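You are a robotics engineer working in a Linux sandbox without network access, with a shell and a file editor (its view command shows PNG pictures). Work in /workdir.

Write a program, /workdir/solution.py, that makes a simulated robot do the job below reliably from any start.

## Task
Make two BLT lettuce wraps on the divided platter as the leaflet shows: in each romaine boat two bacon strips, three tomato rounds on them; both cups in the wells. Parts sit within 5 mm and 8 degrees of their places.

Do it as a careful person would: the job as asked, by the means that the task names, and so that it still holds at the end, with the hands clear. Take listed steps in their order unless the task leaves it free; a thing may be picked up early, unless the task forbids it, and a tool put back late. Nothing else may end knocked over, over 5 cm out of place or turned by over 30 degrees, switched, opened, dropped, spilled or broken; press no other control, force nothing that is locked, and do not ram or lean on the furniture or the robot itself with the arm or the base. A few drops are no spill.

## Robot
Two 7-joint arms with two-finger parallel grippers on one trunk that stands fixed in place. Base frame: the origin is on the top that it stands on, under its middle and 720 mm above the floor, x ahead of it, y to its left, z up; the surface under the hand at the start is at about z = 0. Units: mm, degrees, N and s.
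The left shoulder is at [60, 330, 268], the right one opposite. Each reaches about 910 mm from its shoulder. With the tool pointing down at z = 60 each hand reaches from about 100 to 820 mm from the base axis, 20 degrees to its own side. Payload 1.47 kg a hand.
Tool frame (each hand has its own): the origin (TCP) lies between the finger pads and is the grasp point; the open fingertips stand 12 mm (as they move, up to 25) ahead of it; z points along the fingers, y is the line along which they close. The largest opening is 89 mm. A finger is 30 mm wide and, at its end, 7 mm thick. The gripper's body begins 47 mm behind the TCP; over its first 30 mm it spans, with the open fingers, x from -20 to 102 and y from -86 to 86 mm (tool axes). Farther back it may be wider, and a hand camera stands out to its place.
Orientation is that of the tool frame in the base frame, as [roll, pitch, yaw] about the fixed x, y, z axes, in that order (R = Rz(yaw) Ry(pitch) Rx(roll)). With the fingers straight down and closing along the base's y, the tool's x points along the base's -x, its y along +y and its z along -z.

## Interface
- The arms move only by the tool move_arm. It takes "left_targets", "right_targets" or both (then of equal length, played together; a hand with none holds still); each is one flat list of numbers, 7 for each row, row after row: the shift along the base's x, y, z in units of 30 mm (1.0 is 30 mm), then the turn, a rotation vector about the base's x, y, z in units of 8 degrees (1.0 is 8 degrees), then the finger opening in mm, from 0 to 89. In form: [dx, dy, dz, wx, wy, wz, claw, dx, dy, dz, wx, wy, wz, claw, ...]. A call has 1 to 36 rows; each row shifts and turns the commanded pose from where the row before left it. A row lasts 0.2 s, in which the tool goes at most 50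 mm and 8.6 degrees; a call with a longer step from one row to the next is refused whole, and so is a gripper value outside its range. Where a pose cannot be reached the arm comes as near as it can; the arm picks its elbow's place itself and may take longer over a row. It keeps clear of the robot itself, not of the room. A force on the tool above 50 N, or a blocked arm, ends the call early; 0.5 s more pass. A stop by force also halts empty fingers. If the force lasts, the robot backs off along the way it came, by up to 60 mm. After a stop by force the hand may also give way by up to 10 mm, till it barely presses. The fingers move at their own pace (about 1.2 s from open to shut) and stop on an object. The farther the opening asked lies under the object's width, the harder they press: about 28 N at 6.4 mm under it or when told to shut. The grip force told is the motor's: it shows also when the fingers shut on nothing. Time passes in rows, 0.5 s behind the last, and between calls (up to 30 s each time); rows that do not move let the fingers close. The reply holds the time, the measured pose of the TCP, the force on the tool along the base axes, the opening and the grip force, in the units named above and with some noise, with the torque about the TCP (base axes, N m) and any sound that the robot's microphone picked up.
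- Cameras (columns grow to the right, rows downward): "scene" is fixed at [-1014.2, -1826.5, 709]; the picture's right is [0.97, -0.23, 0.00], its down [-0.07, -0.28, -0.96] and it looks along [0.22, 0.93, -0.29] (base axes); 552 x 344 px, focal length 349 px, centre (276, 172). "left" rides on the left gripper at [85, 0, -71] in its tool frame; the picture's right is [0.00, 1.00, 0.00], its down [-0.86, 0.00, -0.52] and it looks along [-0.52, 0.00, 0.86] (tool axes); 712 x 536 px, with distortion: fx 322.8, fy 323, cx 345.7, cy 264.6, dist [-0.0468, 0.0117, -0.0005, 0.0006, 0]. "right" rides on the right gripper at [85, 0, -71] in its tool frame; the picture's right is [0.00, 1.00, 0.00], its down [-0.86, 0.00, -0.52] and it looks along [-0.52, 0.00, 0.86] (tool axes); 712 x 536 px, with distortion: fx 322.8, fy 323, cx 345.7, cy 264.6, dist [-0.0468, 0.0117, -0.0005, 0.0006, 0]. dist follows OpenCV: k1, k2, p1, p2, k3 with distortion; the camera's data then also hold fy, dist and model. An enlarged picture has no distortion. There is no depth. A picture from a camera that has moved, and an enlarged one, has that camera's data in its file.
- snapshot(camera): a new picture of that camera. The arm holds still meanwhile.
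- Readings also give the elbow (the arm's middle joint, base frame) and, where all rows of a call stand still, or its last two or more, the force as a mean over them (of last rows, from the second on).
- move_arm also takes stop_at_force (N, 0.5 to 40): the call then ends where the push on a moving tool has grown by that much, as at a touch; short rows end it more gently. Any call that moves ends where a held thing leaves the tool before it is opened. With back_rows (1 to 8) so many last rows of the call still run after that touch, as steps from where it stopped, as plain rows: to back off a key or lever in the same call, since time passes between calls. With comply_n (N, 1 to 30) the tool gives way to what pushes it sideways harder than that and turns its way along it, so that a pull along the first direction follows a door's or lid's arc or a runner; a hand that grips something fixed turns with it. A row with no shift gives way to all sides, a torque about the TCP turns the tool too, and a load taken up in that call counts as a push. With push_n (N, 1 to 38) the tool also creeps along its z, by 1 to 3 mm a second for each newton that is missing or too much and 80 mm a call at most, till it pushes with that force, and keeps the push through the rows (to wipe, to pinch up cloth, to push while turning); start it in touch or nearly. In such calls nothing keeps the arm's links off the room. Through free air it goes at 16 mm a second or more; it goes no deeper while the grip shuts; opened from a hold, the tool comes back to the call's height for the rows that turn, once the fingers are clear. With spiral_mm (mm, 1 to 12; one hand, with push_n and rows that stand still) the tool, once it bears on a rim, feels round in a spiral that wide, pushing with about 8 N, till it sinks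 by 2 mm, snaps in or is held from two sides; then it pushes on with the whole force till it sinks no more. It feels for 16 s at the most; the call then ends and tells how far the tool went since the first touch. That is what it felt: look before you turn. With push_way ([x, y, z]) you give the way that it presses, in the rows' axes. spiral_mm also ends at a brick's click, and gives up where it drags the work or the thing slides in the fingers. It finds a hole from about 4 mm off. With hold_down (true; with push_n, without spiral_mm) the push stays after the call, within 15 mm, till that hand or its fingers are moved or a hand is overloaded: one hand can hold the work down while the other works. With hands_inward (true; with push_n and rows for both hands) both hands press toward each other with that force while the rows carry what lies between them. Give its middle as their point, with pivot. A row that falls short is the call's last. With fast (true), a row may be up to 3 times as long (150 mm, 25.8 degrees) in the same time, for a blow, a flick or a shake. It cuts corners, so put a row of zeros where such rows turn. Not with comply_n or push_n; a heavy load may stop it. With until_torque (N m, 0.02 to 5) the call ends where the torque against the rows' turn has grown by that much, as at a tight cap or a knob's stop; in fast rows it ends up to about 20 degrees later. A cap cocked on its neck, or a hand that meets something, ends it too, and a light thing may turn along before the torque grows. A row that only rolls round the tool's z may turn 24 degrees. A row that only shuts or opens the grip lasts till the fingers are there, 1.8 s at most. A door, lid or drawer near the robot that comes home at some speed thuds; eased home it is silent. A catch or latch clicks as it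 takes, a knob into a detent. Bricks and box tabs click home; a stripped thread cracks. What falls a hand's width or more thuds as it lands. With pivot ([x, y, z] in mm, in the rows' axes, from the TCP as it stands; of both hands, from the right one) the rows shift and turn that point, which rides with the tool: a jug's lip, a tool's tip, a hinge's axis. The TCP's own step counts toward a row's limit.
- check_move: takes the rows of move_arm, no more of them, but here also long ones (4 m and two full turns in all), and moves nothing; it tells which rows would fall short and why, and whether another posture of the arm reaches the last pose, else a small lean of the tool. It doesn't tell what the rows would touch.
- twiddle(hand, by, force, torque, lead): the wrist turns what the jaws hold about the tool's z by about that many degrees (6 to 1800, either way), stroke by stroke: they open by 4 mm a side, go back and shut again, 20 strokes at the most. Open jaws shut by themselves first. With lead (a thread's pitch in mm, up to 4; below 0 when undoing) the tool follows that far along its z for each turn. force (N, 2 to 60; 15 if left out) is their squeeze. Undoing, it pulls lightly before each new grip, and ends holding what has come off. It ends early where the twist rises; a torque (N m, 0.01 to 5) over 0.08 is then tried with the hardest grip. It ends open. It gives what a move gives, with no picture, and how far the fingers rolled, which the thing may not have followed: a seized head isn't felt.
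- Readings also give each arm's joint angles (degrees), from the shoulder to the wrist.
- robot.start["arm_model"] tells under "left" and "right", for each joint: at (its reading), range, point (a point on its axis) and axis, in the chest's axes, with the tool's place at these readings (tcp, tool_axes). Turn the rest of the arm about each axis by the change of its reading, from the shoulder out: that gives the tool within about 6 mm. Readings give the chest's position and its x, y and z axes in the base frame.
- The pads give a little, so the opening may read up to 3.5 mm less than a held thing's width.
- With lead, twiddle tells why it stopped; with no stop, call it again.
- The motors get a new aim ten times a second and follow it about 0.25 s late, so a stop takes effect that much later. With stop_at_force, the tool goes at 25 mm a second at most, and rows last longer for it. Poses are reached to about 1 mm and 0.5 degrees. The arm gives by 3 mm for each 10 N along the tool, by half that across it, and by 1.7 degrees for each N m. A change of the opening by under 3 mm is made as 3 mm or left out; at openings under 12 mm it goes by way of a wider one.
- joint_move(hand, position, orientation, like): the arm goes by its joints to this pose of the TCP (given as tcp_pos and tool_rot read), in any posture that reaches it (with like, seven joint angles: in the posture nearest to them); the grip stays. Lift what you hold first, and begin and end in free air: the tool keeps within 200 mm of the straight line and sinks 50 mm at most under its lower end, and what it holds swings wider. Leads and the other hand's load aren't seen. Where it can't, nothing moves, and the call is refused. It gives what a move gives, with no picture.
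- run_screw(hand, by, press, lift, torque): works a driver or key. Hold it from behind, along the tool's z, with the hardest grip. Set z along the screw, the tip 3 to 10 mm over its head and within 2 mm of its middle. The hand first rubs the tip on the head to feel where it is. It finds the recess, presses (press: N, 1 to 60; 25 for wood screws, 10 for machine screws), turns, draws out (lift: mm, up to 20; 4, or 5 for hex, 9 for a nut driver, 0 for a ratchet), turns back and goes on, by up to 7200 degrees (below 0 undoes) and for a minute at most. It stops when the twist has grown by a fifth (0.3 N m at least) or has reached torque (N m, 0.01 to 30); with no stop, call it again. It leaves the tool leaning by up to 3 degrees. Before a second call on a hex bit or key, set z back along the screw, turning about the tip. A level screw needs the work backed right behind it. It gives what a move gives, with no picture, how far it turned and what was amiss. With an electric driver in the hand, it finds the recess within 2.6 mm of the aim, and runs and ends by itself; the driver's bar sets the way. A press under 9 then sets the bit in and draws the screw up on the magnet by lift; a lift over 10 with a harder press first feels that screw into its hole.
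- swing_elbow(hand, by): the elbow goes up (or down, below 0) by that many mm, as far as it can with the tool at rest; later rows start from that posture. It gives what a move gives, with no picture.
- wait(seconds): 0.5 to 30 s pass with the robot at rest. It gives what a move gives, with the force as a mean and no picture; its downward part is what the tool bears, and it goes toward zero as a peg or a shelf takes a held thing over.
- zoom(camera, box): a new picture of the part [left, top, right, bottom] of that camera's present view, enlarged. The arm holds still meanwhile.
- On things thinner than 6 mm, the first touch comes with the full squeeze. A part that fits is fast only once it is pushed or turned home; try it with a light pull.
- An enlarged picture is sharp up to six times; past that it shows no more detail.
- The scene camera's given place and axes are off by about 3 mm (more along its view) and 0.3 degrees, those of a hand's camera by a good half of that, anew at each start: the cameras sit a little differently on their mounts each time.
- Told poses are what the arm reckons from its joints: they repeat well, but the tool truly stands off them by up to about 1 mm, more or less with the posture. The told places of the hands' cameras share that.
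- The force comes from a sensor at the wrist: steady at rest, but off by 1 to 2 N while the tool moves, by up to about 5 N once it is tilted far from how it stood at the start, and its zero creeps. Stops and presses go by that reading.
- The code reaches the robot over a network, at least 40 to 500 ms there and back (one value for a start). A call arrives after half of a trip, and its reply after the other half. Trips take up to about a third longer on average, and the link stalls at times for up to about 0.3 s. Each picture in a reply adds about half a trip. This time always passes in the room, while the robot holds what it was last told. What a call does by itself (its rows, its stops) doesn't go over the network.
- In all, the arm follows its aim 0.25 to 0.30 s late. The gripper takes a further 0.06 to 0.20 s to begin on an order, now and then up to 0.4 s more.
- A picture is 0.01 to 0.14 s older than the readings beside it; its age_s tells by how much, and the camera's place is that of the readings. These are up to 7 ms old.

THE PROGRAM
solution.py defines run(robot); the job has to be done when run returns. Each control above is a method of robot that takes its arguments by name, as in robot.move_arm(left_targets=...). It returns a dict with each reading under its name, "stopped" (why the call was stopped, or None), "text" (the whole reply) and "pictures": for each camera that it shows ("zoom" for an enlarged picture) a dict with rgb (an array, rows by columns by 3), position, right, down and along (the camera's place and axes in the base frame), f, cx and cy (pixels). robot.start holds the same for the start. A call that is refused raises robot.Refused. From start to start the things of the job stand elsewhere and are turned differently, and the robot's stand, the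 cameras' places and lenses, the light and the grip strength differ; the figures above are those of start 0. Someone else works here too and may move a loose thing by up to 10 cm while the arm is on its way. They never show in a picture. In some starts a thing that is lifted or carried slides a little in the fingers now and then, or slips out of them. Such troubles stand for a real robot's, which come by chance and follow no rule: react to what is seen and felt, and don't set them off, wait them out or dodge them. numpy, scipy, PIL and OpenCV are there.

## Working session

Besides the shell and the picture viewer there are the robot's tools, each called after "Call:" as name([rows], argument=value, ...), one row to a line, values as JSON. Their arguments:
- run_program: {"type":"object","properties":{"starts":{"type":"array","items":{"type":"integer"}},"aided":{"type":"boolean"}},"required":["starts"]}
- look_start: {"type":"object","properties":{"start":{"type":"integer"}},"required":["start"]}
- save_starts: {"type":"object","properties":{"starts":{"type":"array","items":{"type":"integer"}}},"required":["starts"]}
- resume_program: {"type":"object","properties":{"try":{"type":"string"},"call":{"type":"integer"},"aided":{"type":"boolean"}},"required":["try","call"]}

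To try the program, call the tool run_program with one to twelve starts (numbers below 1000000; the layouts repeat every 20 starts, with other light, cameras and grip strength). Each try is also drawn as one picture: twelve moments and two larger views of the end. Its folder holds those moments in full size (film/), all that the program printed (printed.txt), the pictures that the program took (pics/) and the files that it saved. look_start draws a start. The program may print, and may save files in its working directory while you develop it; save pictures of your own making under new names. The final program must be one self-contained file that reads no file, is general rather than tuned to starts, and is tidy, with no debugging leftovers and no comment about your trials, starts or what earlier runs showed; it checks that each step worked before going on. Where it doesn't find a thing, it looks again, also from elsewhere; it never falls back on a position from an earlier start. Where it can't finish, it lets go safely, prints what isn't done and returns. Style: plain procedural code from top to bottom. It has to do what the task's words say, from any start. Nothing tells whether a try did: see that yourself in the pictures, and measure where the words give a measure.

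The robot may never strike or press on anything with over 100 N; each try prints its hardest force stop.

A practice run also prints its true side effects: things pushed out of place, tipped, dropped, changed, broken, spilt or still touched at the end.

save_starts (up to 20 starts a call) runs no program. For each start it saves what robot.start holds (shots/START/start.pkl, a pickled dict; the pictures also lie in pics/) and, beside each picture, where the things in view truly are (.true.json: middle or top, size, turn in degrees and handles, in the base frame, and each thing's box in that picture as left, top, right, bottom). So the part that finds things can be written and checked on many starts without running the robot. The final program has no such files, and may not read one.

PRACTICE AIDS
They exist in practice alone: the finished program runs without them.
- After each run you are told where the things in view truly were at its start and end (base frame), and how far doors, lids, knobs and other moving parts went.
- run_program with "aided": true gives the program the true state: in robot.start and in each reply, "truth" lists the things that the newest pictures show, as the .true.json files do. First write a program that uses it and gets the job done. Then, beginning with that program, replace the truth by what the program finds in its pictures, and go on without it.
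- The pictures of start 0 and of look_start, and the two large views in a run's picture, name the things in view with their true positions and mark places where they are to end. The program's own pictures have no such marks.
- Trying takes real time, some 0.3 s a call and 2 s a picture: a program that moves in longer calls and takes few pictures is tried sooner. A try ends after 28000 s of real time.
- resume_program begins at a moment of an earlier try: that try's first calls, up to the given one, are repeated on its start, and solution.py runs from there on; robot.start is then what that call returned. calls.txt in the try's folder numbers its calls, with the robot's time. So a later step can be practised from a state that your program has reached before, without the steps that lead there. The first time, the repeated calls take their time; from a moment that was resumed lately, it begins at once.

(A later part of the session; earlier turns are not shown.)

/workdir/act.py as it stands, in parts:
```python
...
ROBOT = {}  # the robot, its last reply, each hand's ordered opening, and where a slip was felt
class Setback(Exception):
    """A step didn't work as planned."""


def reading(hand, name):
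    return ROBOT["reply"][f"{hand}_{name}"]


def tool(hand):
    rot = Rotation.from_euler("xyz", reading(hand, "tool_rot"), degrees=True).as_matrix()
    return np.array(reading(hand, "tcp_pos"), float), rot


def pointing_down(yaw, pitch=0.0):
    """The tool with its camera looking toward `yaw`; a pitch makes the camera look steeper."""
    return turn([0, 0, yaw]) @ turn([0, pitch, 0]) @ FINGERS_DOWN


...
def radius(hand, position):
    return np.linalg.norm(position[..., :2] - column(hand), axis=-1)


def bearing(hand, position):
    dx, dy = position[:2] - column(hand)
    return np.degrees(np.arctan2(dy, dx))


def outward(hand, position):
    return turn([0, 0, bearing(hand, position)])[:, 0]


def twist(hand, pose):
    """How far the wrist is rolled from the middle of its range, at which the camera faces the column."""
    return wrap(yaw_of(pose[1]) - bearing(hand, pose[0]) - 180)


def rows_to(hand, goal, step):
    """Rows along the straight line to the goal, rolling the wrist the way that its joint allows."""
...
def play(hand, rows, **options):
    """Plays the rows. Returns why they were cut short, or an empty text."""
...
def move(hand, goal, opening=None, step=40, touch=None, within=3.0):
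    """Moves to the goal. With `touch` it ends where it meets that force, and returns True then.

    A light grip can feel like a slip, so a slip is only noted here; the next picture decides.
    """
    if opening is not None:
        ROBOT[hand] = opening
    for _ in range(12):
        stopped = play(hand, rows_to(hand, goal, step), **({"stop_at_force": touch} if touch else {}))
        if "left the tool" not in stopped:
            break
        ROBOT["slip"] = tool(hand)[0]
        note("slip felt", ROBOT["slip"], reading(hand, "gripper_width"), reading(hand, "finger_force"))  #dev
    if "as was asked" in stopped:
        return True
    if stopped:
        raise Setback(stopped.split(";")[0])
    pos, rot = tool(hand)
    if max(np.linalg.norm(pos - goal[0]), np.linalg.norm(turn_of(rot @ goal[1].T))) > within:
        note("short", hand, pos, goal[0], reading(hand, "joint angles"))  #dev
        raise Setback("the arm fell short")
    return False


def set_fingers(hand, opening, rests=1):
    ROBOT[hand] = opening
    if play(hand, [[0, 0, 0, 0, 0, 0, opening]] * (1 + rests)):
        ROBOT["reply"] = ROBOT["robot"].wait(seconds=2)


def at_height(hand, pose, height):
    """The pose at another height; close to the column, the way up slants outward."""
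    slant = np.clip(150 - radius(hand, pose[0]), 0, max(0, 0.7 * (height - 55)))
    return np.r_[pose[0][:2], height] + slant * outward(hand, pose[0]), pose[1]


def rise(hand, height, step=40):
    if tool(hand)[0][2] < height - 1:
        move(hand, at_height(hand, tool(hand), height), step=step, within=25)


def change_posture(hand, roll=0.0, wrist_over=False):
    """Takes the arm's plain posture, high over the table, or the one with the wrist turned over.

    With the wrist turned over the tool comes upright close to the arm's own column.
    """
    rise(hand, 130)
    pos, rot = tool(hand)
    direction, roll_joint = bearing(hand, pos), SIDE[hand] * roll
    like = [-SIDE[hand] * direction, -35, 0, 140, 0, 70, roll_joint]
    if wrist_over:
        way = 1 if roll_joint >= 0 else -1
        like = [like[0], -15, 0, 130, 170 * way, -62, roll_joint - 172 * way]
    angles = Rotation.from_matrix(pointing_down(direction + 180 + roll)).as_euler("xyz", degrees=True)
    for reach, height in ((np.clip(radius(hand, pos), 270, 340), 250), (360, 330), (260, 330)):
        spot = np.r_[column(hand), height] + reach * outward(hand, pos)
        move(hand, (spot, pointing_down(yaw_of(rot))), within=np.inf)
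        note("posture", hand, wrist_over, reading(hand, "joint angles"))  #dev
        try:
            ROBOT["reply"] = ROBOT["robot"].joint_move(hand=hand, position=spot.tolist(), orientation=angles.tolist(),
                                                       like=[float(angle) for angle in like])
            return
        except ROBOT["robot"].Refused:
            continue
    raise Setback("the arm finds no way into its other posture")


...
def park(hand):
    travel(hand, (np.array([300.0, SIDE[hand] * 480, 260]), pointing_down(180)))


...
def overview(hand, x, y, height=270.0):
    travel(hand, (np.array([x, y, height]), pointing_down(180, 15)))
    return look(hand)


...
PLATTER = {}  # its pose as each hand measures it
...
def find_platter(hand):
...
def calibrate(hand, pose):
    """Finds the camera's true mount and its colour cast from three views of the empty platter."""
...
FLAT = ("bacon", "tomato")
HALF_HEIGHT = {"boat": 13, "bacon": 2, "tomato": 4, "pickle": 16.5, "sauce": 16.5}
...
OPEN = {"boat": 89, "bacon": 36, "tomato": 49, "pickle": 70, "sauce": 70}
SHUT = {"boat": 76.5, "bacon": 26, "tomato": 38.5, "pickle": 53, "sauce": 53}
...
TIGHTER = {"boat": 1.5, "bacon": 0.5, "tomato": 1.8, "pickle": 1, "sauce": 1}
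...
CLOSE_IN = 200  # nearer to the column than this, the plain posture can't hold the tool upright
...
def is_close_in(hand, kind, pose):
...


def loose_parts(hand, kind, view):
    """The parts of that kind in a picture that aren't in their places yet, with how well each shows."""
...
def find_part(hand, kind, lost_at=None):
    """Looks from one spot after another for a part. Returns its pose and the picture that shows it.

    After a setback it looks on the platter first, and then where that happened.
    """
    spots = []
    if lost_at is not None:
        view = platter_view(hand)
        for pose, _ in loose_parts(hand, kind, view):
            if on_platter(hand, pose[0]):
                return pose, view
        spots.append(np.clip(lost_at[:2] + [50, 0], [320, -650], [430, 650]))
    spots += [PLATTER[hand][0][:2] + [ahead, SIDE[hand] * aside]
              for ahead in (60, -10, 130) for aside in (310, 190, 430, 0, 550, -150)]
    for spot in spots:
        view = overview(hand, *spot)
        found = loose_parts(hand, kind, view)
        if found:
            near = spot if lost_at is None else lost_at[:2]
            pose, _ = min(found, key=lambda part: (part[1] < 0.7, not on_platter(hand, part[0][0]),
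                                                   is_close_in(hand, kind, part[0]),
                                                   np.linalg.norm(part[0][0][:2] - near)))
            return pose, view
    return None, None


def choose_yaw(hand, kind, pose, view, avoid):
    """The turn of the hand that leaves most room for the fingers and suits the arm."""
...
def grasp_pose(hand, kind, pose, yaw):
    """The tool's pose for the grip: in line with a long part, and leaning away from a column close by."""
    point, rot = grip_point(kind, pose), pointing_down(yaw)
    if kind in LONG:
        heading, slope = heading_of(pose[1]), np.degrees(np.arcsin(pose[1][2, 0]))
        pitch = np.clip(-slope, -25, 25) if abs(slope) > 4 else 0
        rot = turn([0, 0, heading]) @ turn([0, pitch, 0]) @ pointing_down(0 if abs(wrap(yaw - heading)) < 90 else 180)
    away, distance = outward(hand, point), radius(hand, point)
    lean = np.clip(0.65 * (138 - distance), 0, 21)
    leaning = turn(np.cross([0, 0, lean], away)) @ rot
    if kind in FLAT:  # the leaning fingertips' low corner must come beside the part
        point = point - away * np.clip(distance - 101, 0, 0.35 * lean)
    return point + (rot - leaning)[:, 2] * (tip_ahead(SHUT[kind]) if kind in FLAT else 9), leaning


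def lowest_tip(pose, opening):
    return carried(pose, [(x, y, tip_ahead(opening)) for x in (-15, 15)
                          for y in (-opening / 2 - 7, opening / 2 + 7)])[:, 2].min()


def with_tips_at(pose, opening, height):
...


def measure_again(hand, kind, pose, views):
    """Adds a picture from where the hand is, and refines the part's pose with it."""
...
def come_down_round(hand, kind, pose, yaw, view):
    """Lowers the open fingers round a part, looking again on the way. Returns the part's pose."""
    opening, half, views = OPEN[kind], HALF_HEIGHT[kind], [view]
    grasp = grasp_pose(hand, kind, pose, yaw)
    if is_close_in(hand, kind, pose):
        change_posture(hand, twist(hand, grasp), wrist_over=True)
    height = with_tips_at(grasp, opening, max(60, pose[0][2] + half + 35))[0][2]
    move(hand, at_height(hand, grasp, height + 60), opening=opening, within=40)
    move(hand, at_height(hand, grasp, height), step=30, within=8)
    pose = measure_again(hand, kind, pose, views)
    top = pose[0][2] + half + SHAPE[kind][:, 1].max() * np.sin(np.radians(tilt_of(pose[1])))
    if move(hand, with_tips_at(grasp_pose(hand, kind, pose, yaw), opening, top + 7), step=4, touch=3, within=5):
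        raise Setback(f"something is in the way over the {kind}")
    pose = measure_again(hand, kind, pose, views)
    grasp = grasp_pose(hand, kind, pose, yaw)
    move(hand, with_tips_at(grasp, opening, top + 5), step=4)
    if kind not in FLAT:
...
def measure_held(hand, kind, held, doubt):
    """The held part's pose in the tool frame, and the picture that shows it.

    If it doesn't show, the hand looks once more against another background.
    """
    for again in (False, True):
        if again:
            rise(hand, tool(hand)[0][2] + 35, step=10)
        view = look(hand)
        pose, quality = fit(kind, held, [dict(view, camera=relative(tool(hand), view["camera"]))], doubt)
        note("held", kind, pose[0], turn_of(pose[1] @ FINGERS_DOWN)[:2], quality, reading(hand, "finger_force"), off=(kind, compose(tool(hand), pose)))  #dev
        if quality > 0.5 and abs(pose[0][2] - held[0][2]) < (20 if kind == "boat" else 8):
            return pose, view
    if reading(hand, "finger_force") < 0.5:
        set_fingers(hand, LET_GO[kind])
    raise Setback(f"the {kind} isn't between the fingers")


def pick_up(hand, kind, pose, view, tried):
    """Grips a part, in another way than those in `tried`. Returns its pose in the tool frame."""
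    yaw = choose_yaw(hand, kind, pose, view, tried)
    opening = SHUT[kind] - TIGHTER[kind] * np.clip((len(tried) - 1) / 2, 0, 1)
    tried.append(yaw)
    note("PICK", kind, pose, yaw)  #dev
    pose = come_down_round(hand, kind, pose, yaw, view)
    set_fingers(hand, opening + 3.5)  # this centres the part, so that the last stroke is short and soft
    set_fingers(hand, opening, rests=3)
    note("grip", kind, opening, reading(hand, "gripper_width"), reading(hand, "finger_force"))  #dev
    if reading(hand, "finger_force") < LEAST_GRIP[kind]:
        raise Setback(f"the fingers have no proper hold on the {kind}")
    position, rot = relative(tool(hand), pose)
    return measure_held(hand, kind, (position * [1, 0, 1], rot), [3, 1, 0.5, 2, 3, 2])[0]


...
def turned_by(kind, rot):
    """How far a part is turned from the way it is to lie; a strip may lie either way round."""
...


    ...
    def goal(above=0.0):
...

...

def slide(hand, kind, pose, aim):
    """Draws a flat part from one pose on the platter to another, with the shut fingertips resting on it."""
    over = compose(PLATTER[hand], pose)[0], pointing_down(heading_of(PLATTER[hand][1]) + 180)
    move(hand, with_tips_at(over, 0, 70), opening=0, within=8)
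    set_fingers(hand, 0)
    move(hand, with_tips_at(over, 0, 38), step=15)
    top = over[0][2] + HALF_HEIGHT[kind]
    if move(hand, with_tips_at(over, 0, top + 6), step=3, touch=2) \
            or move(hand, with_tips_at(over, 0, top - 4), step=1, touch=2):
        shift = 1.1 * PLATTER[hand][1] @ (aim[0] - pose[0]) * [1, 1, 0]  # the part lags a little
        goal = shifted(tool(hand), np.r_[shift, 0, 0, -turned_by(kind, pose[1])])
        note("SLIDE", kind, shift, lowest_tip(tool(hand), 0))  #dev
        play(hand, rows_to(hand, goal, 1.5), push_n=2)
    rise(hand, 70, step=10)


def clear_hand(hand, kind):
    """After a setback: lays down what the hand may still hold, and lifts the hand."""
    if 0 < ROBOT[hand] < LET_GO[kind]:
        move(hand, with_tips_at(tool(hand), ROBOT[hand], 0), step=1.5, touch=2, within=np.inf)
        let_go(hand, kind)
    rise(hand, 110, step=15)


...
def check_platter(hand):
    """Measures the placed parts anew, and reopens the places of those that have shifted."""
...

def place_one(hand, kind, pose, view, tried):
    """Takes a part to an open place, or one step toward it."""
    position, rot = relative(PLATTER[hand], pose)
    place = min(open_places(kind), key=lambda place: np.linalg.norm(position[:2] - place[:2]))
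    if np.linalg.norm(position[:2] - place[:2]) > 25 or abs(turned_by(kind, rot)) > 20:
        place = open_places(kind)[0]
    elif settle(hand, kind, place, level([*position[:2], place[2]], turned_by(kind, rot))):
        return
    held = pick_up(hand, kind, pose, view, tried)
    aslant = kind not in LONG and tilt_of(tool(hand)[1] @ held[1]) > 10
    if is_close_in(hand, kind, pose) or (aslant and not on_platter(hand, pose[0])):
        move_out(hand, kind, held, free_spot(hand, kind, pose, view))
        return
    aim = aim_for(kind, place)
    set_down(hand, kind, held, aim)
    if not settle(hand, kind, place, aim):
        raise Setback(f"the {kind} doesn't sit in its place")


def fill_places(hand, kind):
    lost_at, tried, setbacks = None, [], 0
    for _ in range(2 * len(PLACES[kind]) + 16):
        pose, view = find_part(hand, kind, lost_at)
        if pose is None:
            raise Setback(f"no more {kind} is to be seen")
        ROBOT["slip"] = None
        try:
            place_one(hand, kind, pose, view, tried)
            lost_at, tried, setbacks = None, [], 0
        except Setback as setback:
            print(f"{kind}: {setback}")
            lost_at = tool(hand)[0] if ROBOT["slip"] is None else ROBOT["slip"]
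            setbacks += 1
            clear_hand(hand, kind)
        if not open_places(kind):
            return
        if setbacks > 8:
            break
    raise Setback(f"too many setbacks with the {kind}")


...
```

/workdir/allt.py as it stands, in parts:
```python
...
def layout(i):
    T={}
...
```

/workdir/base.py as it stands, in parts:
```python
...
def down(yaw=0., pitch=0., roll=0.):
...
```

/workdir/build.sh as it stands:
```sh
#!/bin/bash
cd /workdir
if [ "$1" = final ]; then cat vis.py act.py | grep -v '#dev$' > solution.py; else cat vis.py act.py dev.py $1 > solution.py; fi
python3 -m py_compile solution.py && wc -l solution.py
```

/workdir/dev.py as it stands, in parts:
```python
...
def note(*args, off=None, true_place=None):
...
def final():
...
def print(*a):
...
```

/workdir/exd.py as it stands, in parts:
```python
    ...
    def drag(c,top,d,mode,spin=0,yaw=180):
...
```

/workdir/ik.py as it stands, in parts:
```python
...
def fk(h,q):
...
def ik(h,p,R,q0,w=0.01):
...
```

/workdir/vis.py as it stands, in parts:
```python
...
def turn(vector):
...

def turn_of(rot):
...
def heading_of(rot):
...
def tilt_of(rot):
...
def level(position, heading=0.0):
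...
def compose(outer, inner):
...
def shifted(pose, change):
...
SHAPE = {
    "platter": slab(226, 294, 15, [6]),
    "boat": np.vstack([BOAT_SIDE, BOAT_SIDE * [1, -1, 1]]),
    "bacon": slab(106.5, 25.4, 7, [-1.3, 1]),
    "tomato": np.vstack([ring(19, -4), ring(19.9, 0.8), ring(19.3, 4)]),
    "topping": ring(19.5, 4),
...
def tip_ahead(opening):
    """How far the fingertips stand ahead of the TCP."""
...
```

```bash
cd /workdir && for s in 12 26 61 78; do echo == $s; grep -m1 calibrated runs/023_start$s/log.txt; grep -E " down |posture" runs/023_start$s/log.txt | head -42 | sed -E 's/ +/ /g' | awk '{ if ($3=="down") print $1,"down",$(NF-6),$(NF-5),$(NF-4),$(NF-3),$(NF-2),$(NF-1),$NF; else print $1,$3,$4,$5,$6,$7,$8,$9,$10,$11,$12}' | paste - - ; done; python3 - <<'E'
from allt import *
for i in range(20):
    L=layout(i); print(i,[ (t['name'][:7],t['centre'][:2]) for t in L if t['name'] in ('divided platter','romaine boat')])
E
```

```text
== 12
  20.7 #4 calibrated right [335.7 -50.3 7.0] h-0 t0 0.99 [-0.0 0.8 0.3 -0.1 0.0 0.0]
65.3 down [85 28 -20 115 15 39 54]	101.5 down [144 -50 -94 147 -72 58 -76]
113.8 posture left False [106 -40 -44 138 -28 75 76]	149.0 down [65 19 -10 126 6 35 50]
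183.1 down [64 15 -11 132 5 33 49]	216.2 down [113 -13 -82 154 -26 30 54]
248.4 down [114 -64 -87 151 -74 69 83]	256.2 posture right False [120 -60 -55 135 -46 90 84]
289.3 down [41 22 9 123 -6 36 53]	322.0 down [52 18 2 129 -1 33 54]
355.1 down [66 14 -8 134 4 32 55]	389.7 down [129 -18 -103 148 -34 33 55]
423.1 down [117 -55 -90 151 -70 60 83]	432.3 posture right False [83 -72 -55 133 -53 101 45]
438.3 posture right True [-11 -27 5 139 2 68 -8]	466.2 posture right False [73 27 -121 126 -155 -71 132]
475.6 posture right False [-10 -38 42 137 25 74 18]	486.7 posture right True [19 -29 -20 139 -11 69 4]
521.6 posture right False [-127 30 120 126 153 -72 -129]	552.9 down [5 -11 37 163 15 26 28]
588.5 down [29 23 21 121 -13 38 59]	599.6 posture left True [22 -27 -8 138 -4 68 16]
630.4 posture left False [-76 28 121 126 155 -71 -128]	660.4 down [38 14 22 135 -9 33 66]
== 26
  27.7 #4 calibrated right [335.6 -149.8 7.0] h0 t0 0.99 [0.2 0.5 -3.4 -0.0 -0.2 -0.1]
15.5 posture right False [-18 -40 40 139 25 74 75]	73.0 down [75 42 -7 90 7 48 66]
106.1 down [88 17 -27 134 15 31 49]	144.8 down [50 7 -3 143 1 30 45]
178.1 down [88 5 -44 147 8 29 38]	188.8 posture right False [54 -56 -54 135 -42 87 19]
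218.3 down [16 -11 4 164 1 26 18]	252.6 down [35 -13 -24 165 -11 27 22]
291.0 down [58 12 -17 139 7 30 36]	327.4 down [95 10 -48 145 16 29 34]
338.4 posture right False [57 -59 -55 134 -44 90 21]	368.3 down [13 3 36 151 -4 27 52]
407.7 down [15 -3 0 157 -0 26 15]	441.1 down [29 -11 -14 165 -5 25 20]
451.7 posture right True [19 -32 -34 138 -18 71 -4]	485.6 posture right False [68 28 -121 126 -155 -71 128]
517.2 down [1 -20 24 173 18 27 8]	556.1 down [71 36 -18 100 14 46 46]
590.5 down [94 30 -30 114 22 42 50]	
== 61
  22.3 #4 calibrated right [285.2 -49.6 7.0] h0 t0 0.99 [0.8 0.2 2.0 -0.0 -0.1 -0.0]
84.2 posture left False [146 -76 -55 133 -55 104 108]	139.8 down [45 20 23 132 -11 17 76]
169.3 down [49 26 22 120 -16 37 84]	213.2 down [90 -7 -35 165 -18 13 -106]
259.7 down [40 15 19 132 -10 33 67]	298.4 down [45 11 13 138 -4 32 61]
336.9 down [42 -10 -2 163 -0 26 41]	374.7 down [68 -16 -36 166 -19 28 50]
417.1 down [171 -40 -115 126 -51 48 90]	428.3 posture right False [77 -78 -49 141 -49 104 48]
495.8 down [62 14 -4 135 1 32 58]	507.0 posture right True [42 -50 -36 145 -27 79 22]
544.2 posture right False [92 -27 -59 125 156 -71 -133]	552.0 posture right True [10 -39 -13 146 -9 72 3]
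589.4 posture right False [-85 -27 58 126 -156 -71 107]	623.0 down [23 14 40 139 -17 31 76]
634.3 posture right True [8 -39 -12 146 -8 72 2]	651.5 posture right False [-90 -22 55 125 -161 -69 136]
666.2 posture right True [-1 -42 -6 149 -4 74 -4]	684.7 posture right False [-90 -22 56 125 -161 -69 137]
695.1 posture right False [-7 -38 44 137 26 74 23]	704.1 posture right True [17 -45 -19 148 -14 75 6]
737.0 posture right False [60 -28 -59 126 155 -72 -124]	747.1 posture right False [-8 -39 44 137 27 75 21]
787.5 down [44 -4 -10 158 -2 26 35]	797.9 posture right True [32 -44 -29 145 -21 76 15]
810.0 posture right False [-91 -22 55 125 -160 -69 134]	823.8 posture right True [-0 -43 -8 149 -5 74 -5]
836.2 posture right False [-92 -22 56 125 -161 -69 135]	848.6 posture right True [-2 -42 -7 148 -5 74 -6]
881.1 posture right False [62 -29 -60 126 154 -72 -135]	895.2 posture right True [-3 -43 -10 149 -7 74 -8]
935.6 posture right False [47 -28 -59 126 155 -71 -106]	1069.7 down [69 -12 -34 165 -14 26 49]
1080.2 posture right True [49 -54 -40 144 -32 83 26]	1090.4 posture right False [-92 -22 55 125 -160 -69 134]
1104.6 posture right True [-2 -42 -6 149 -4 73 -6]	1116.5 posture right False [-91 -21 55 125 -161 -69 135]
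1127.6 posture right False [-8 -39 44 137 27 75 22]	1137.5 posture right True [16 -45 -21 148 -15 76 4]
1170.1 posture right False [64 -31 -60 126 153 -73 -134]	1184.0 posture right True [-2 -42 -11 148 -7 74 -9]
== 78
  27.4 #4 calibrated right [285.0 -49.6 7.0] h-0 t0 0.99 [1.0 0.3 -2.3 -0.0 0.0 -0.0]
11.5 posture right False [-92 35 142 138 -22 72 62]	71.4 down [98 27 -29 120 20 38 56]
103.5 down [143 -21 -90 155 -42 32 90]	111.4 posture left False [118 -45 -49 137 -33 78 86]
147.0 down [19 19 40 132 -21 36 75]	180.7 down [19 14 37 138 -15 32 69]
215.6 down [24 -10 18 163 8 27 36]	248.9 down [25 -13 13 166 7 27 32]
285.0 down [26 19 28 130 -16 34 66]	320.1 down [52 14 6 135 -3 32 61]
329.9 posture right True [37 -47 -33 145 -24 78 18]	362.6 posture right False [-101 -28 59 126 -155 -71 131]
423.3 down [92 12 -27 140 11 30 56]	433.1 posture right True [62 -62 -46 142 -40 91 36]
467.3 posture right False [93 -28 -59 126 155 -72 -135]	474.9 posture right True [11 -39 -13 146 -9 72 3]
490.5 posture right False [-91 -20 54 124 -164 -68 134]	501.5 posture right True [-3 -42 -6 148 -4 73 -6]
532.1 posture right False [-118 -43 61 128 -143 -80 105]	541.8 posture right False [-9 -39 45 137 28 75 21]
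575.1 down [25 -3 9 158 2 26 33]	585.0 posture right True [15 -40 -17 146 -12 73 6]
600.5 posture right False [-98 -23 57 125 -159 -70 129]	611.9 posture right False [-9 -39 45 137 28 75 21]
621.6 posture right True [15 -45 -19 149 -14 75 5]	637.1 posture right False [-97 -24 57 125 -160 -70 130]
647.1 posture right False [-9 -39 45 137 28 75 21]	655.2 posture right True [16 -45 -20 148 -15 75 5]
685.4 posture right False [61 -29 -60 126 154 -72 -119]	695.3 posture right False [-8 -39 44 137 27 74 22]
704.8 posture right True [14 -46 -23 148 -17 76 2]	740.7 posture right False [41 -26 -57 126 157 -70 -105]
771.9 down [-9 -15 55 164 28 28 20]	781.5 posture right True [-16 -38 8 146 6 72 -11]
798.0 posture right False [-98 -24 57 125 -159 -70 128]	809.5 posture right True [-4 -42 -5 149 -4 73 -7]
824.0 posture right False [-99 -24 57 125 -159 -70 128]	835.3 posture right True [-4 -42 -5 149 -3 73 -7]
864.2 posture right False [58 -29 -60 126 154 -72 -130]	872.1 posture right False [-8 -40 44 137 28 75 21]
880.6 posture right True [13 -46 -24 148 -18 76 0]	895.1 posture right False [-102 -24 58 125 -159 -70 126]
0 [('romaine', [350.0, 370.0]), ('romaine', [326.0, 189.0]), ('divided', [285.0, -100.0])]
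1 [('romaine', [392.0, 418.0]), ('romaine', [388.0, 229.0]), ('divided', [285.0, -50.0])]
2 [('romaine', [410.0, 376.0]), ('romaine', [382.0, 237.0]), ('divided', [335.0, -50.0])]
3 [('romaine', [360.0, 418.0]), ('romaine', [384.0, 235.0]), ('divided', [335.0, -50.0])]
4 [('romaine', [355.0, 377.0]), ('romaine', [418.0, 266.0]), ('divided', [335.0, -50.0])]
5 [('romaine', [411.0, 424.0]), ('romaine', [382.0, 237.0]), ('divided', [335.0, -50.0])]
6 [('romaine', [459.0, 278.0]), ('romaine', [367.0, 128.0]), ('divided', [335.0, -150.0])]
7 [('romaine', [382.0, 459.0]), ('romaine', [382.0, 337.0]), ('divided', [335.0, 50.0])]
8 [('romaine', [426.0, 424.0]), ('romaine', [382.0, 237.0]), ('divided', [335.0, -50.0])]
9 [('romaine', [436.0, 425.0]), ('romaine', [371.0, 248.0])]
10 [('romaine', [398.0, 406.0]), ('romaine', [380.0, 230.0]), ('divided', [335.0, -50.0])]
11 [('romaine', [321.0, 414.0]), ('romaine', [352.0, 235.0]), ('divided', [335.0, -50.0])]
12 [('romaine', [397.0, 374.0]), ('romaine', [441.0, 264.0]), ('divided', [335.0, -50.0])]
13 [('romaine', [301.0, 417.0]), ('romaine', [386.0, 240.0])]
14 [('romaine', [382.0, 409.0]), ('romaine', [382.0, 287.0]), ('divided', [335.0, 0.0])]
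15 [('romaine', [382.0, 459.0]), ('romaine', [382.0, 337.0]), ('divided', [335.0, 50.0])]
16 [('romaine', [396.0, 391.0]), ('romaine', [423.0, 220.0]), ('divided', [335.0, -50.0])]
17 [('romaine', [395.0, 360.0]), ('romaine', [332.0, 180.0]), ('divided', [285.0, -100.0])]
18 [('romaine', [408.0, 407.0]), ('romaine', [316.0, 243.0]), ('divided', [285.0, -50.0])]
19 [('romaine', [285.0, 367.0]), ('romaine', [382.0, 187.0]), ('divided', [335.0, -100.0])]
```

```bash
cd /workdir && cat > t.py <<'E'
from ik import *
from base import down
np.set_printoptions(precision=0,suppress=True,linewidth=150)
for r,z,lean in ((270,250,25),(340,250,25),(360,330,25),(260,330,25),(300,200,25),(300,130,25),(200,120,25),(160,100,25),(140,80,25),(118,60,25),(118,45,25),(160,45,25)):
    for sg in (1,-1):
        q,e=ik('right',np.array([60+r,-330,z]),down(180,sg*lean),np.array([0,20,0,130,170,-62,-172.]),w=0.05)
        p,R,pts=fk('right',q)
        if R[0,2]<=0.01: print(r,z,lean,q,round(e,1),'elbow',pts[3],'wrist',pts[5])
E
python3 t.py
```

```text
270 250 25 [ -38.   15.   45.  109.  173.  -86. -170.] 0.2 elbow [ 170. -369.  542.] wrist [ 502. -316.  442.]
340 250 25 [ -16.   26.   23.   90.  173.  -91. -172.] 0.1 elbow [ 230. -359.  511.] wrist [ 572. -319.  442.]
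360 330 25 [ -20.   20.   28.   87.  173.  -93. -172.] 47.3 elbow [ 204. -358.  527.] wrist [ 553. -319.  511.]
260 330 25 [ -66.   11.   75.  106.  173.  -93. -168.] 21.4 elbow [ 135. -375.  553.] wrist [ 479. -314.  514.]
300 200 25 [ -21.   22.   26.  106.  173.  -80. -171.] 0.1 elbow [ 210. -362.  523.] wrist [ 532. -318.  392.]
300 130 25 [ -14.   27.   19.  109.  173.  -70. -172.] 0.0 elbow [ 236. -358.  506.] wrist [ 533. -320.  322.]
200 120 25 [ -32.   14.   36.  133.  173.  -61. -171.] 0.2 elbow [ 171. -363.  542.] wrist [ 432. -317.  312.]
160 100 25 [ -39.   11.   43.  142.  173.  -55. -170.] 0.3 elbow [ 156. -363.  548.] wrist [ 392. -317.  292.]
140 80 25 [ -36.   11.   39.  146.  173.  -50. -170.] 0.2 elbow [ 159. -360.  547.] wrist [ 372. -317.  272.]
118 60 25 [ -31.   12.   34.  150.  173.  -45. -170.] 0.2 elbow [ 163. -358.  546.] wrist [ 350. -317.  252.]
118 45 25 [ -23.   14.   25.  150.  173.  -42. -171.] 0.1 elbow [ 178. -355.  540.] wrist [ 350. -318.  237.]
160 45 25 [ -17.   19.   19.  142.  173.  -46. -171.] 0.1 elbow [ 201. -355.  529.] wrist [ 392. -318.  237.]
```

```bash
cd /workdir && cp act.py act_v2.py && python3 - <<'E'
s=open('act.py').read()
def rep(a,b):
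    global s
    assert s.count(a)==1,(s.count(a),a)
    s=s.replace(a,b)
rep('''    """A step didn't work as planned."""
''','''    """A step didn't work as planned."""


class LostHold(Setback):
    """The fingers don't hold the part."""
''')
rep('''def twist(hand, pose):''','''def leaning(hand, position, rot, lean):
    """The tool leant away from the column, so that its fingers point toward it."""
    return turn(np.cross([0, 0, lean], outward(hand, position))) @ rot


def twist(hand, pose):''')
rep('''    if opening is not None:
        ROBOT[hand] = opening
    for _ in range(12):
        stopped = play(hand, rows_to(hand, goal, step), **({"stop_at_force": touch} if touch else {}))
        if "left the tool" not in stopped:
            break
        ROBOT["slip"] = tool(hand)[0]
        note("slip felt", ROBOT["slip"], reading(hand, "gripper_width"), reading(hand, "finger_force"))  #dev
    if "as was asked" in stopped:
        return True
    if stopped:
        raise Setback(stopped.split(";")[0])
    pos, rot = tool(hand)
    if max(np.linalg.norm(pos - goal[0]), np.linalg.norm(turn_of(rot @ goal[1].T))) > within:
        note("short", hand, pos, goal[0], reading(hand, "joint angles"))  #dev
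        raise Setback("the arm fell short")
    return False
''','''    if opening is not None:
        ROBOT[hand] = opening
    gap = np.inf
    for _ in range(12):
        stopped = play(hand, rows_to(hand, goal, step), **({"stop_at_force": touch} if touch else {}))
        if "as was asked" in stopped:
            return True
        if "left the tool" in stopped:
            ROBOT["slip"] = tool(hand)[0]
            note("slip felt", ROBOT["slip"], reading(hand, "gripper_width"), reading(hand, "finger_force"))  #dev
            continue
        if stopped:
            raise Setback(stopped.split(";")[0])
        pos, rot = tool(hand)
        last_gap, gap = gap, max(np.linalg.norm(pos - goal[0]), np.linalg.norm(turn_of(rot @ goal[1].T)))
        if gap <= within:
            return False
        note("short", hand, pos, goal[0], reading(hand, "joint angles"))  #dev
        if gap > 0.8 * last_gap:
            break
    raise Setback("the arm fell short")
''')
rep('def change_posture(hand, roll=0.0, wrist_over=False):','def change_posture(hand, roll=0.0, wrist_over=False, lean=0.0):')
rep('''        like = [like[0], -15, 0, 130, 170 * way, -62, roll_joint - 172 * way]
    angles = Rotation.from_matrix(pointing_down(direction + 180 + roll)).as_euler("xyz", degrees=True)
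''','''        like = [like[0], 1.4 * lean - 15, 0, 130, 170 * way, -62, roll_joint - 172 * way]
    goal_rot = leaning(hand, pos, pointing_down(direction + 180 + roll), lean)
    angles = Rotation.from_matrix(goal_rot).as_euler("xyz", degrees=True)
''')
rep('''    away, distance = outward(hand, point), radius(hand, point)
    lean = np.clip(0.65 * (138 - distance), 0, 21)
    leaning = turn(np.cross([0, 0, lean], away)) @ rot
    if kind in FLAT:  # the leaning fingertips' low corner must come beside the part
        point = point - away * np.clip(distance - 101, 0, 0.35 * lean)
    return point + (rot - leaning)[:, 2] * (tip_ahead(SHUT[kind]) if kind in FLAT else 9), leaning
''','''    away, distance = outward(hand, point), radius(hand, point)
    if kind not in FLAT:  # the pads are wide enough to take a cup a little off its middle
        aside = np.clip(138 - distance, 0, 7)
        point, distance = point + away * aside, distance + aside
    lean = np.clip(0.65 * (138 - distance), 0, 21)
    if kind in FLAT:  # the leaning fingertips' low corner must come beside the part
        point = point - away * np.clip(distance - 101, 0, 0.35 * lean)
    leant = leaning(hand, point, rot, lean)
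    return point + (rot - leant)[:, 2] * (tip_ahead(SHUT[kind]) if kind in FLAT else 9), leant
''')
rep('''        change_posture(hand, twist(hand, grasp), wrist_over=True)
''','''        change_posture(hand, twist(hand, grasp), wrist_over=True)
    elif abs(reading(hand, "joint angles")[2]) > 25:
        change_posture(hand, twist(hand, tool(hand)))
''')
rep('''raise Setback(f"the {kind} isn't between the fingers")''','''raise LostHold(f"the {kind} isn't between the fingers")''')
rep('''raise Setback(f"the fingers have no proper hold on the {kind}")''','''raise LostHold(f"the fingers have no proper hold on the {kind}")''')
rep('''def pick_up(hand, kind, pose, view, tried):
    """Grips a part, in another way than those in `tried`. Returns its pose in the tool frame."""
    yaw = choose_yaw(hand, kind, pose, view, tried)
    opening = SHUT[kind] - TIGHTER[kind] * np.clip((len(tried) - 1) / 2, 0, 1)
''','''def pick_up(hand, kind, pose, view, tried, lost_holds):
    """Grips a part, with the hand turned otherwise than in `tried`. Returns its pose in the tool frame."""
    yaw = choose_yaw(hand, kind, pose, view, tried)
    opening = SHUT[kind] - TIGHTER[kind] * np.clip((lost_holds - 1) / 2, 0, 1)
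''')
a=s.index('def slide('); b=s.index('def clear_hand')
s=s[:a]+'''def drag(hand, over, top, change):
    """From a pose over a flat part, rests the shut fingertips on its top and draws it along."""
    move(hand, at_height(hand, over, with_tips_at(over, 0, top + 45)[0][2]), opening=0, step=30, within=12)
    set_fingers(hand, 0, rests=2)
    unloaded = reading(hand, "force")[2]
    move(hand, with_tips_at(over, 0, top + 15), step=15, within=5)
    if move(hand, with_tips_at(over, 0, top + 5), step=3, touch=2) \\
            or move(hand, with_tips_at(over, 0, top - 12), step=1, touch=2):
        note("DRAG", change, lowest_tip(tool(hand), 0), unloaded, reading(hand, "force"), reading(hand, "joint angles"))  #dev
        play(hand, rows_to(hand, shifted(tool(hand), change), 1.5), push_n=float(max(1, 2 + unloaded)), push_way=[0, 0, -1])
        note("dragged", lowest_tip(tool(hand), 0), reading(hand, "force"))  #dev
    rise(hand, 90, step=10)


def slide(hand, kind, pose, aim):
    """Draws a flat part from one pose on the platter to another."""
    over = compose(PLATTER[hand], pose)[0], pointing_down(heading_of(PLATTER[hand][1]) + 180)
    shift = 1.1 * PLATTER[hand][1] @ (aim[0] - pose[0]) * [1, 1, 0]  # the part lags a little
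    drag(hand, over, over[0][2] + HALF_HEIGHT[kind], np.r_[shift, 0, 0, -turned_by(kind, pose[1])])


def draw_out(hand, kind, pose, view):
    """Draws a flat part away from the column, where it lies too close for the fingers to get beside it."""
    lean, away = 25, outward(hand, pose[0])
    change_posture(hand, wrist_over=True, lean=lean)
    rot = leaning(hand, pose[0], pointing_down(bearing(hand, pose[0]) + 180), lean)
    move(hand, (np.r_[pose[0][:2], 110] + 60 * away, rot), opening=OPEN[kind], within=25)
    pose = measure_again(hand, kind, pose, [view])
    low_corner = pose[0] + away * max(10, 117 - radius(hand, pose[0]))
    over = low_corner - rot @ [15, 0, tip_ahead(0)], rot
    shift = away * (160 - radius(hand, pose[0]))
    drag(hand, over, pose[0][2] + SHAPE[kind][:, 2].max() + 19 * np.sin(np.radians(tilt_of(pose[1]))), np.r_[shift, 0, 0, 0])
    set_fingers(hand, OPEN[kind])
    measure_again(hand, kind, level([*(pose[0] + 0.9 * shift)[:2], 8 + HALF_HEIGHT[kind]]), [])


'''+s[b:]
rep('def place_one(hand, kind, pose, view, tried):','def place_one(hand, kind, pose, view, tried, lost_holds):')
rep('''    held = pick_up(hand, kind, pose, view, tried)
''','''    if kind == "tomato" and radius(hand, pose[0]) < 130 and len(tried) % 3 < 2:
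        tried.append(bearing(hand, pose[0]))
        draw_out(hand, kind, pose, view)
        return
    held = pick_up(hand, kind, pose, view, tried, lost_holds)
''')
rep('''    lost_at, tried, setbacks = None, [], 0
    for _ in''','''    lost_at, tried, setbacks = None, [], []
    for _ in''')
rep('''            place_one(hand, kind, pose, view, tried)
            lost_at, tried, setbacks = None, [], 0
''','''            place_one(hand, kind, pose, view, tried, sum(isinstance(setback, LostHold) for setback in setbacks))
            lost_at, tried, setbacks = None, [], []
''')
rep('setbacks += 1','setbacks.append(setback)')
rep('if setbacks > 8','if len(setbacks) > 8')
rep('''                                                   is_close_in(hand, kind, part[0]),
''','''                                                   max(0, CLOSE_IN - radius(hand, part[0][0])),
''')
open('act.py','w').write(s)
E
cat > exo.py <<'E'

def run(robot):
    ROBOT.update(robot=robot, reply=robot.start, left=89, right=89, slip=None)
    park("left")
    calibrate("right", find_platter("right"))
    h='right'
    for i in range(3):
        view=overview(h,345,-360)
        pose=min(loose_parts(h,'tomato',view),key=lambda p:radius(h,p[0][0]))[0]
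        if i==1 and radius(h,pose[0])>130: pose=min(loose_parts(h,'tomato',view),key=lambda p:np.linalg.norm(p[0][0]-last))[0]
        last=pose[0]
        if i==2 and radius(h,pose[0])>130: break
        try: place_one(h,'tomato',pose,view,[],0)
        except Setback as e:
            print(e); clear_hand(h,'tomato')
    park("right")
    calibrate("left", PLATTER["right"])
    for kind in ('pickle','sauce'):
        try: fill_places('left',kind)
        except Setback as e: print(e)
    check_platter('left')
    final()
E
./build.sh exo.py
```

```text
1165 solution.py
```

Call:
run_program(starts=[61,78], aided=true)

```text
start 61: the program ran to its end; ended at 287 s after 170 calls; force stops 0; side effects: none; picture: runs/024_start61/film.png
truly, at the start (base frame, mm): romaine boat middle [392.0, 418.0, 20.0], turned 107.0 degrees; crisp bacon strip middle [327.0, -295.0, 18.0], turned 0.0 degrees; crisp bacon strip middle [389.0, -295.0, 18.0], turned 0.0 degrees; roma tomato round middle [234.0, -235.0, 12.0], turned 95.0 degrees; roma tomato round middle [263.0, -384.0, 12.0], turned 127.0 degrees; roma tomato round middle [260.0, -456.0, 12.0], turned 145.0 degrees; romaine boat middle [388.0, 229.0, 21.0], turned 95.0 degrees; crisp bacon strip middle [327.0, -435.0, 18.0], turned 0.0 degrees; crisp bacon strip middle [389.0, -435.0, 18.0], turned 0.0 degrees; roma tomato round middle [194.0, -477.0, 12.0], turned 155.0 degrees; roma tomato round middle [199.0, -293.0, 12.0], turned -90.0 degrees; roma tomato round middle [163.0, -365.0, 11.0], turned 115.0 degrees; pickle cup middle [158.0, 203.0, 23.0], turned -178.0 degrees; lettuce wrap leaflet middle [555.0, -50.0, 133.0], turned -90.0 degrees; green prep board middle [300.0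, 265.0, 4.0], turned -90.0 degrees; divided platter middle [285.0, -50.0, 7.0], turned -90.0 degrees
truly, at the end (base frame, mm): romaine boat middle [392.0, 418.0, 20.0], turned 107.0 degrees; crisp bacon strip middle [327.0, -295.0, 18.0], turned 0.0 degrees; crisp bacon strip middle [389.0, -295.0, 18.0], turned 0.0 degrees; roma tomato round middle [234.0, -235.0, 12.0], turned 95.0 degrees; roma tomato round middle [263.0, -384.0, 12.0], turned 127.0 degrees; roma tomato round middle [260.0, -456.0, 12.0], turned 145.0 degrees; romaine boat middle [388.0, 229.0, 21.0], turned 95.0 degrees; crisp bacon strip middle [327.0, -435.0, 18.0], turned 0.0 degrees; crisp bacon strip middle [389.0, -435.0, 18.0], turned 0.0 degrees; roma tomato round middle [194.0, -477.0, 12.0], turned 155.0 degrees; roma tomato round middle [199.0, -293.0, 12.0], turned -90.0 degrees; roma tomato round middle [270.0, -283.0, 12.0], turned 148.0 degrees; special sauce cup middle [233.0, -50.0, 23.0], turned -85.0 degrees; pickle cup middle [336.0, -50.0, 23.0], turned 138.0 degrees; divided platter middle [285.0, -50.0, 7.0], turned -90.0 degrees; lettuce wrap leaflet middle [555.0, -50.0, 133.0], turned -90.0 degrees

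start 78: the program ran to its end; ended at 272 s after 176 calls; force stops 0; side effects: none; picture: runs/024_start78/film.png
truly, at the start (base frame, mm): romaine boat middle [408.0, 407.0, 21.0], turned -74.0 degrees; crisp bacon strip middle [329.0, -298.0, 18.0], turned 1.0 degrees; crisp bacon strip middle [391.0, -297.0, 18.0], turned 1.0 degrees; roma tomato round middle [163.0, -377.0, 10.0], turned 38.0 degrees; romaine boat middle [316.0, 243.0, 21.0], turned -93.0 degrees; crisp bacon strip middle [332.0, -438.0, 18.0], turned 1.0 degrees; crisp bacon strip middle [394.0, -437.0, 18.0], turned 1.0 degrees; roma tomato round middle [251.0, -465.0, 12.0], turned 33.0 degrees; roma tomato round middle [176.0, -452.0, 12.0], turned -163.0 degrees; pickle cup middle [179.0, 185.0, 25.0], turned -93.0 degrees; green prep board middle [285.0, 272.0, 4.0], turned -93.0 degrees; lettuce wrap leaflet middle [553.0, -61.0, 133.0], turned -92.0 degrees; bacon rack board middle [299.0, -369.0, 8.0], turned -89.0 degrees; divided platter middle [285.0, -50.0, 7.0], turned -90.0 degrees
truly, at the end (base frame, mm): romaine boat middle [408.0, 407.0, 21.0], turned -74.0 degrees; crisp bacon strip middle [329.0, -298.0, 18.0], turned 1.0 degrees; crisp bacon strip middle [391.0, -297.0, 18.0], turned 1.0 degrees; roma tomato round middle [269.0, -262.0, 12.0], turned -89.0 degrees; roma tomato round middle [261.0, -408.0, 12.0], turned 38.0 degrees; roma tomato round middle [253.0, -351.0, 12.0], turned 93.0 degrees; romaine boat middle [316.0, 243.0, 21.0], turned -93.0 degrees; crisp bacon strip middle [332.0, -438.0, 18.0], turned 1.0 degrees; crisp bacon strip middle [394.0, -437.0, 18.0], turned 1.0 degrees; roma tomato round middle [251.0, -465.0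, 12.0], turned 33.0 degrees; roma tomato round middle [201.0, -299.0, 12.0], turned -89.0 degrees; roma tomato round middle [176.0, -452.0, 12.0], turned -163.0 degrees; special sauce cup middle [233.0, -50.0, 23.0], turned 178.0 degrees; pickle cup middle [337.0, -50.0, 23.0], turned -92.0 degrees; divided platter middle [285.0, -50.0, 7.0], turned -90.0 degrees; lettuce wrap leaflet middle [553.0, -61.0, 133.0], turned -92.0 degrees
```

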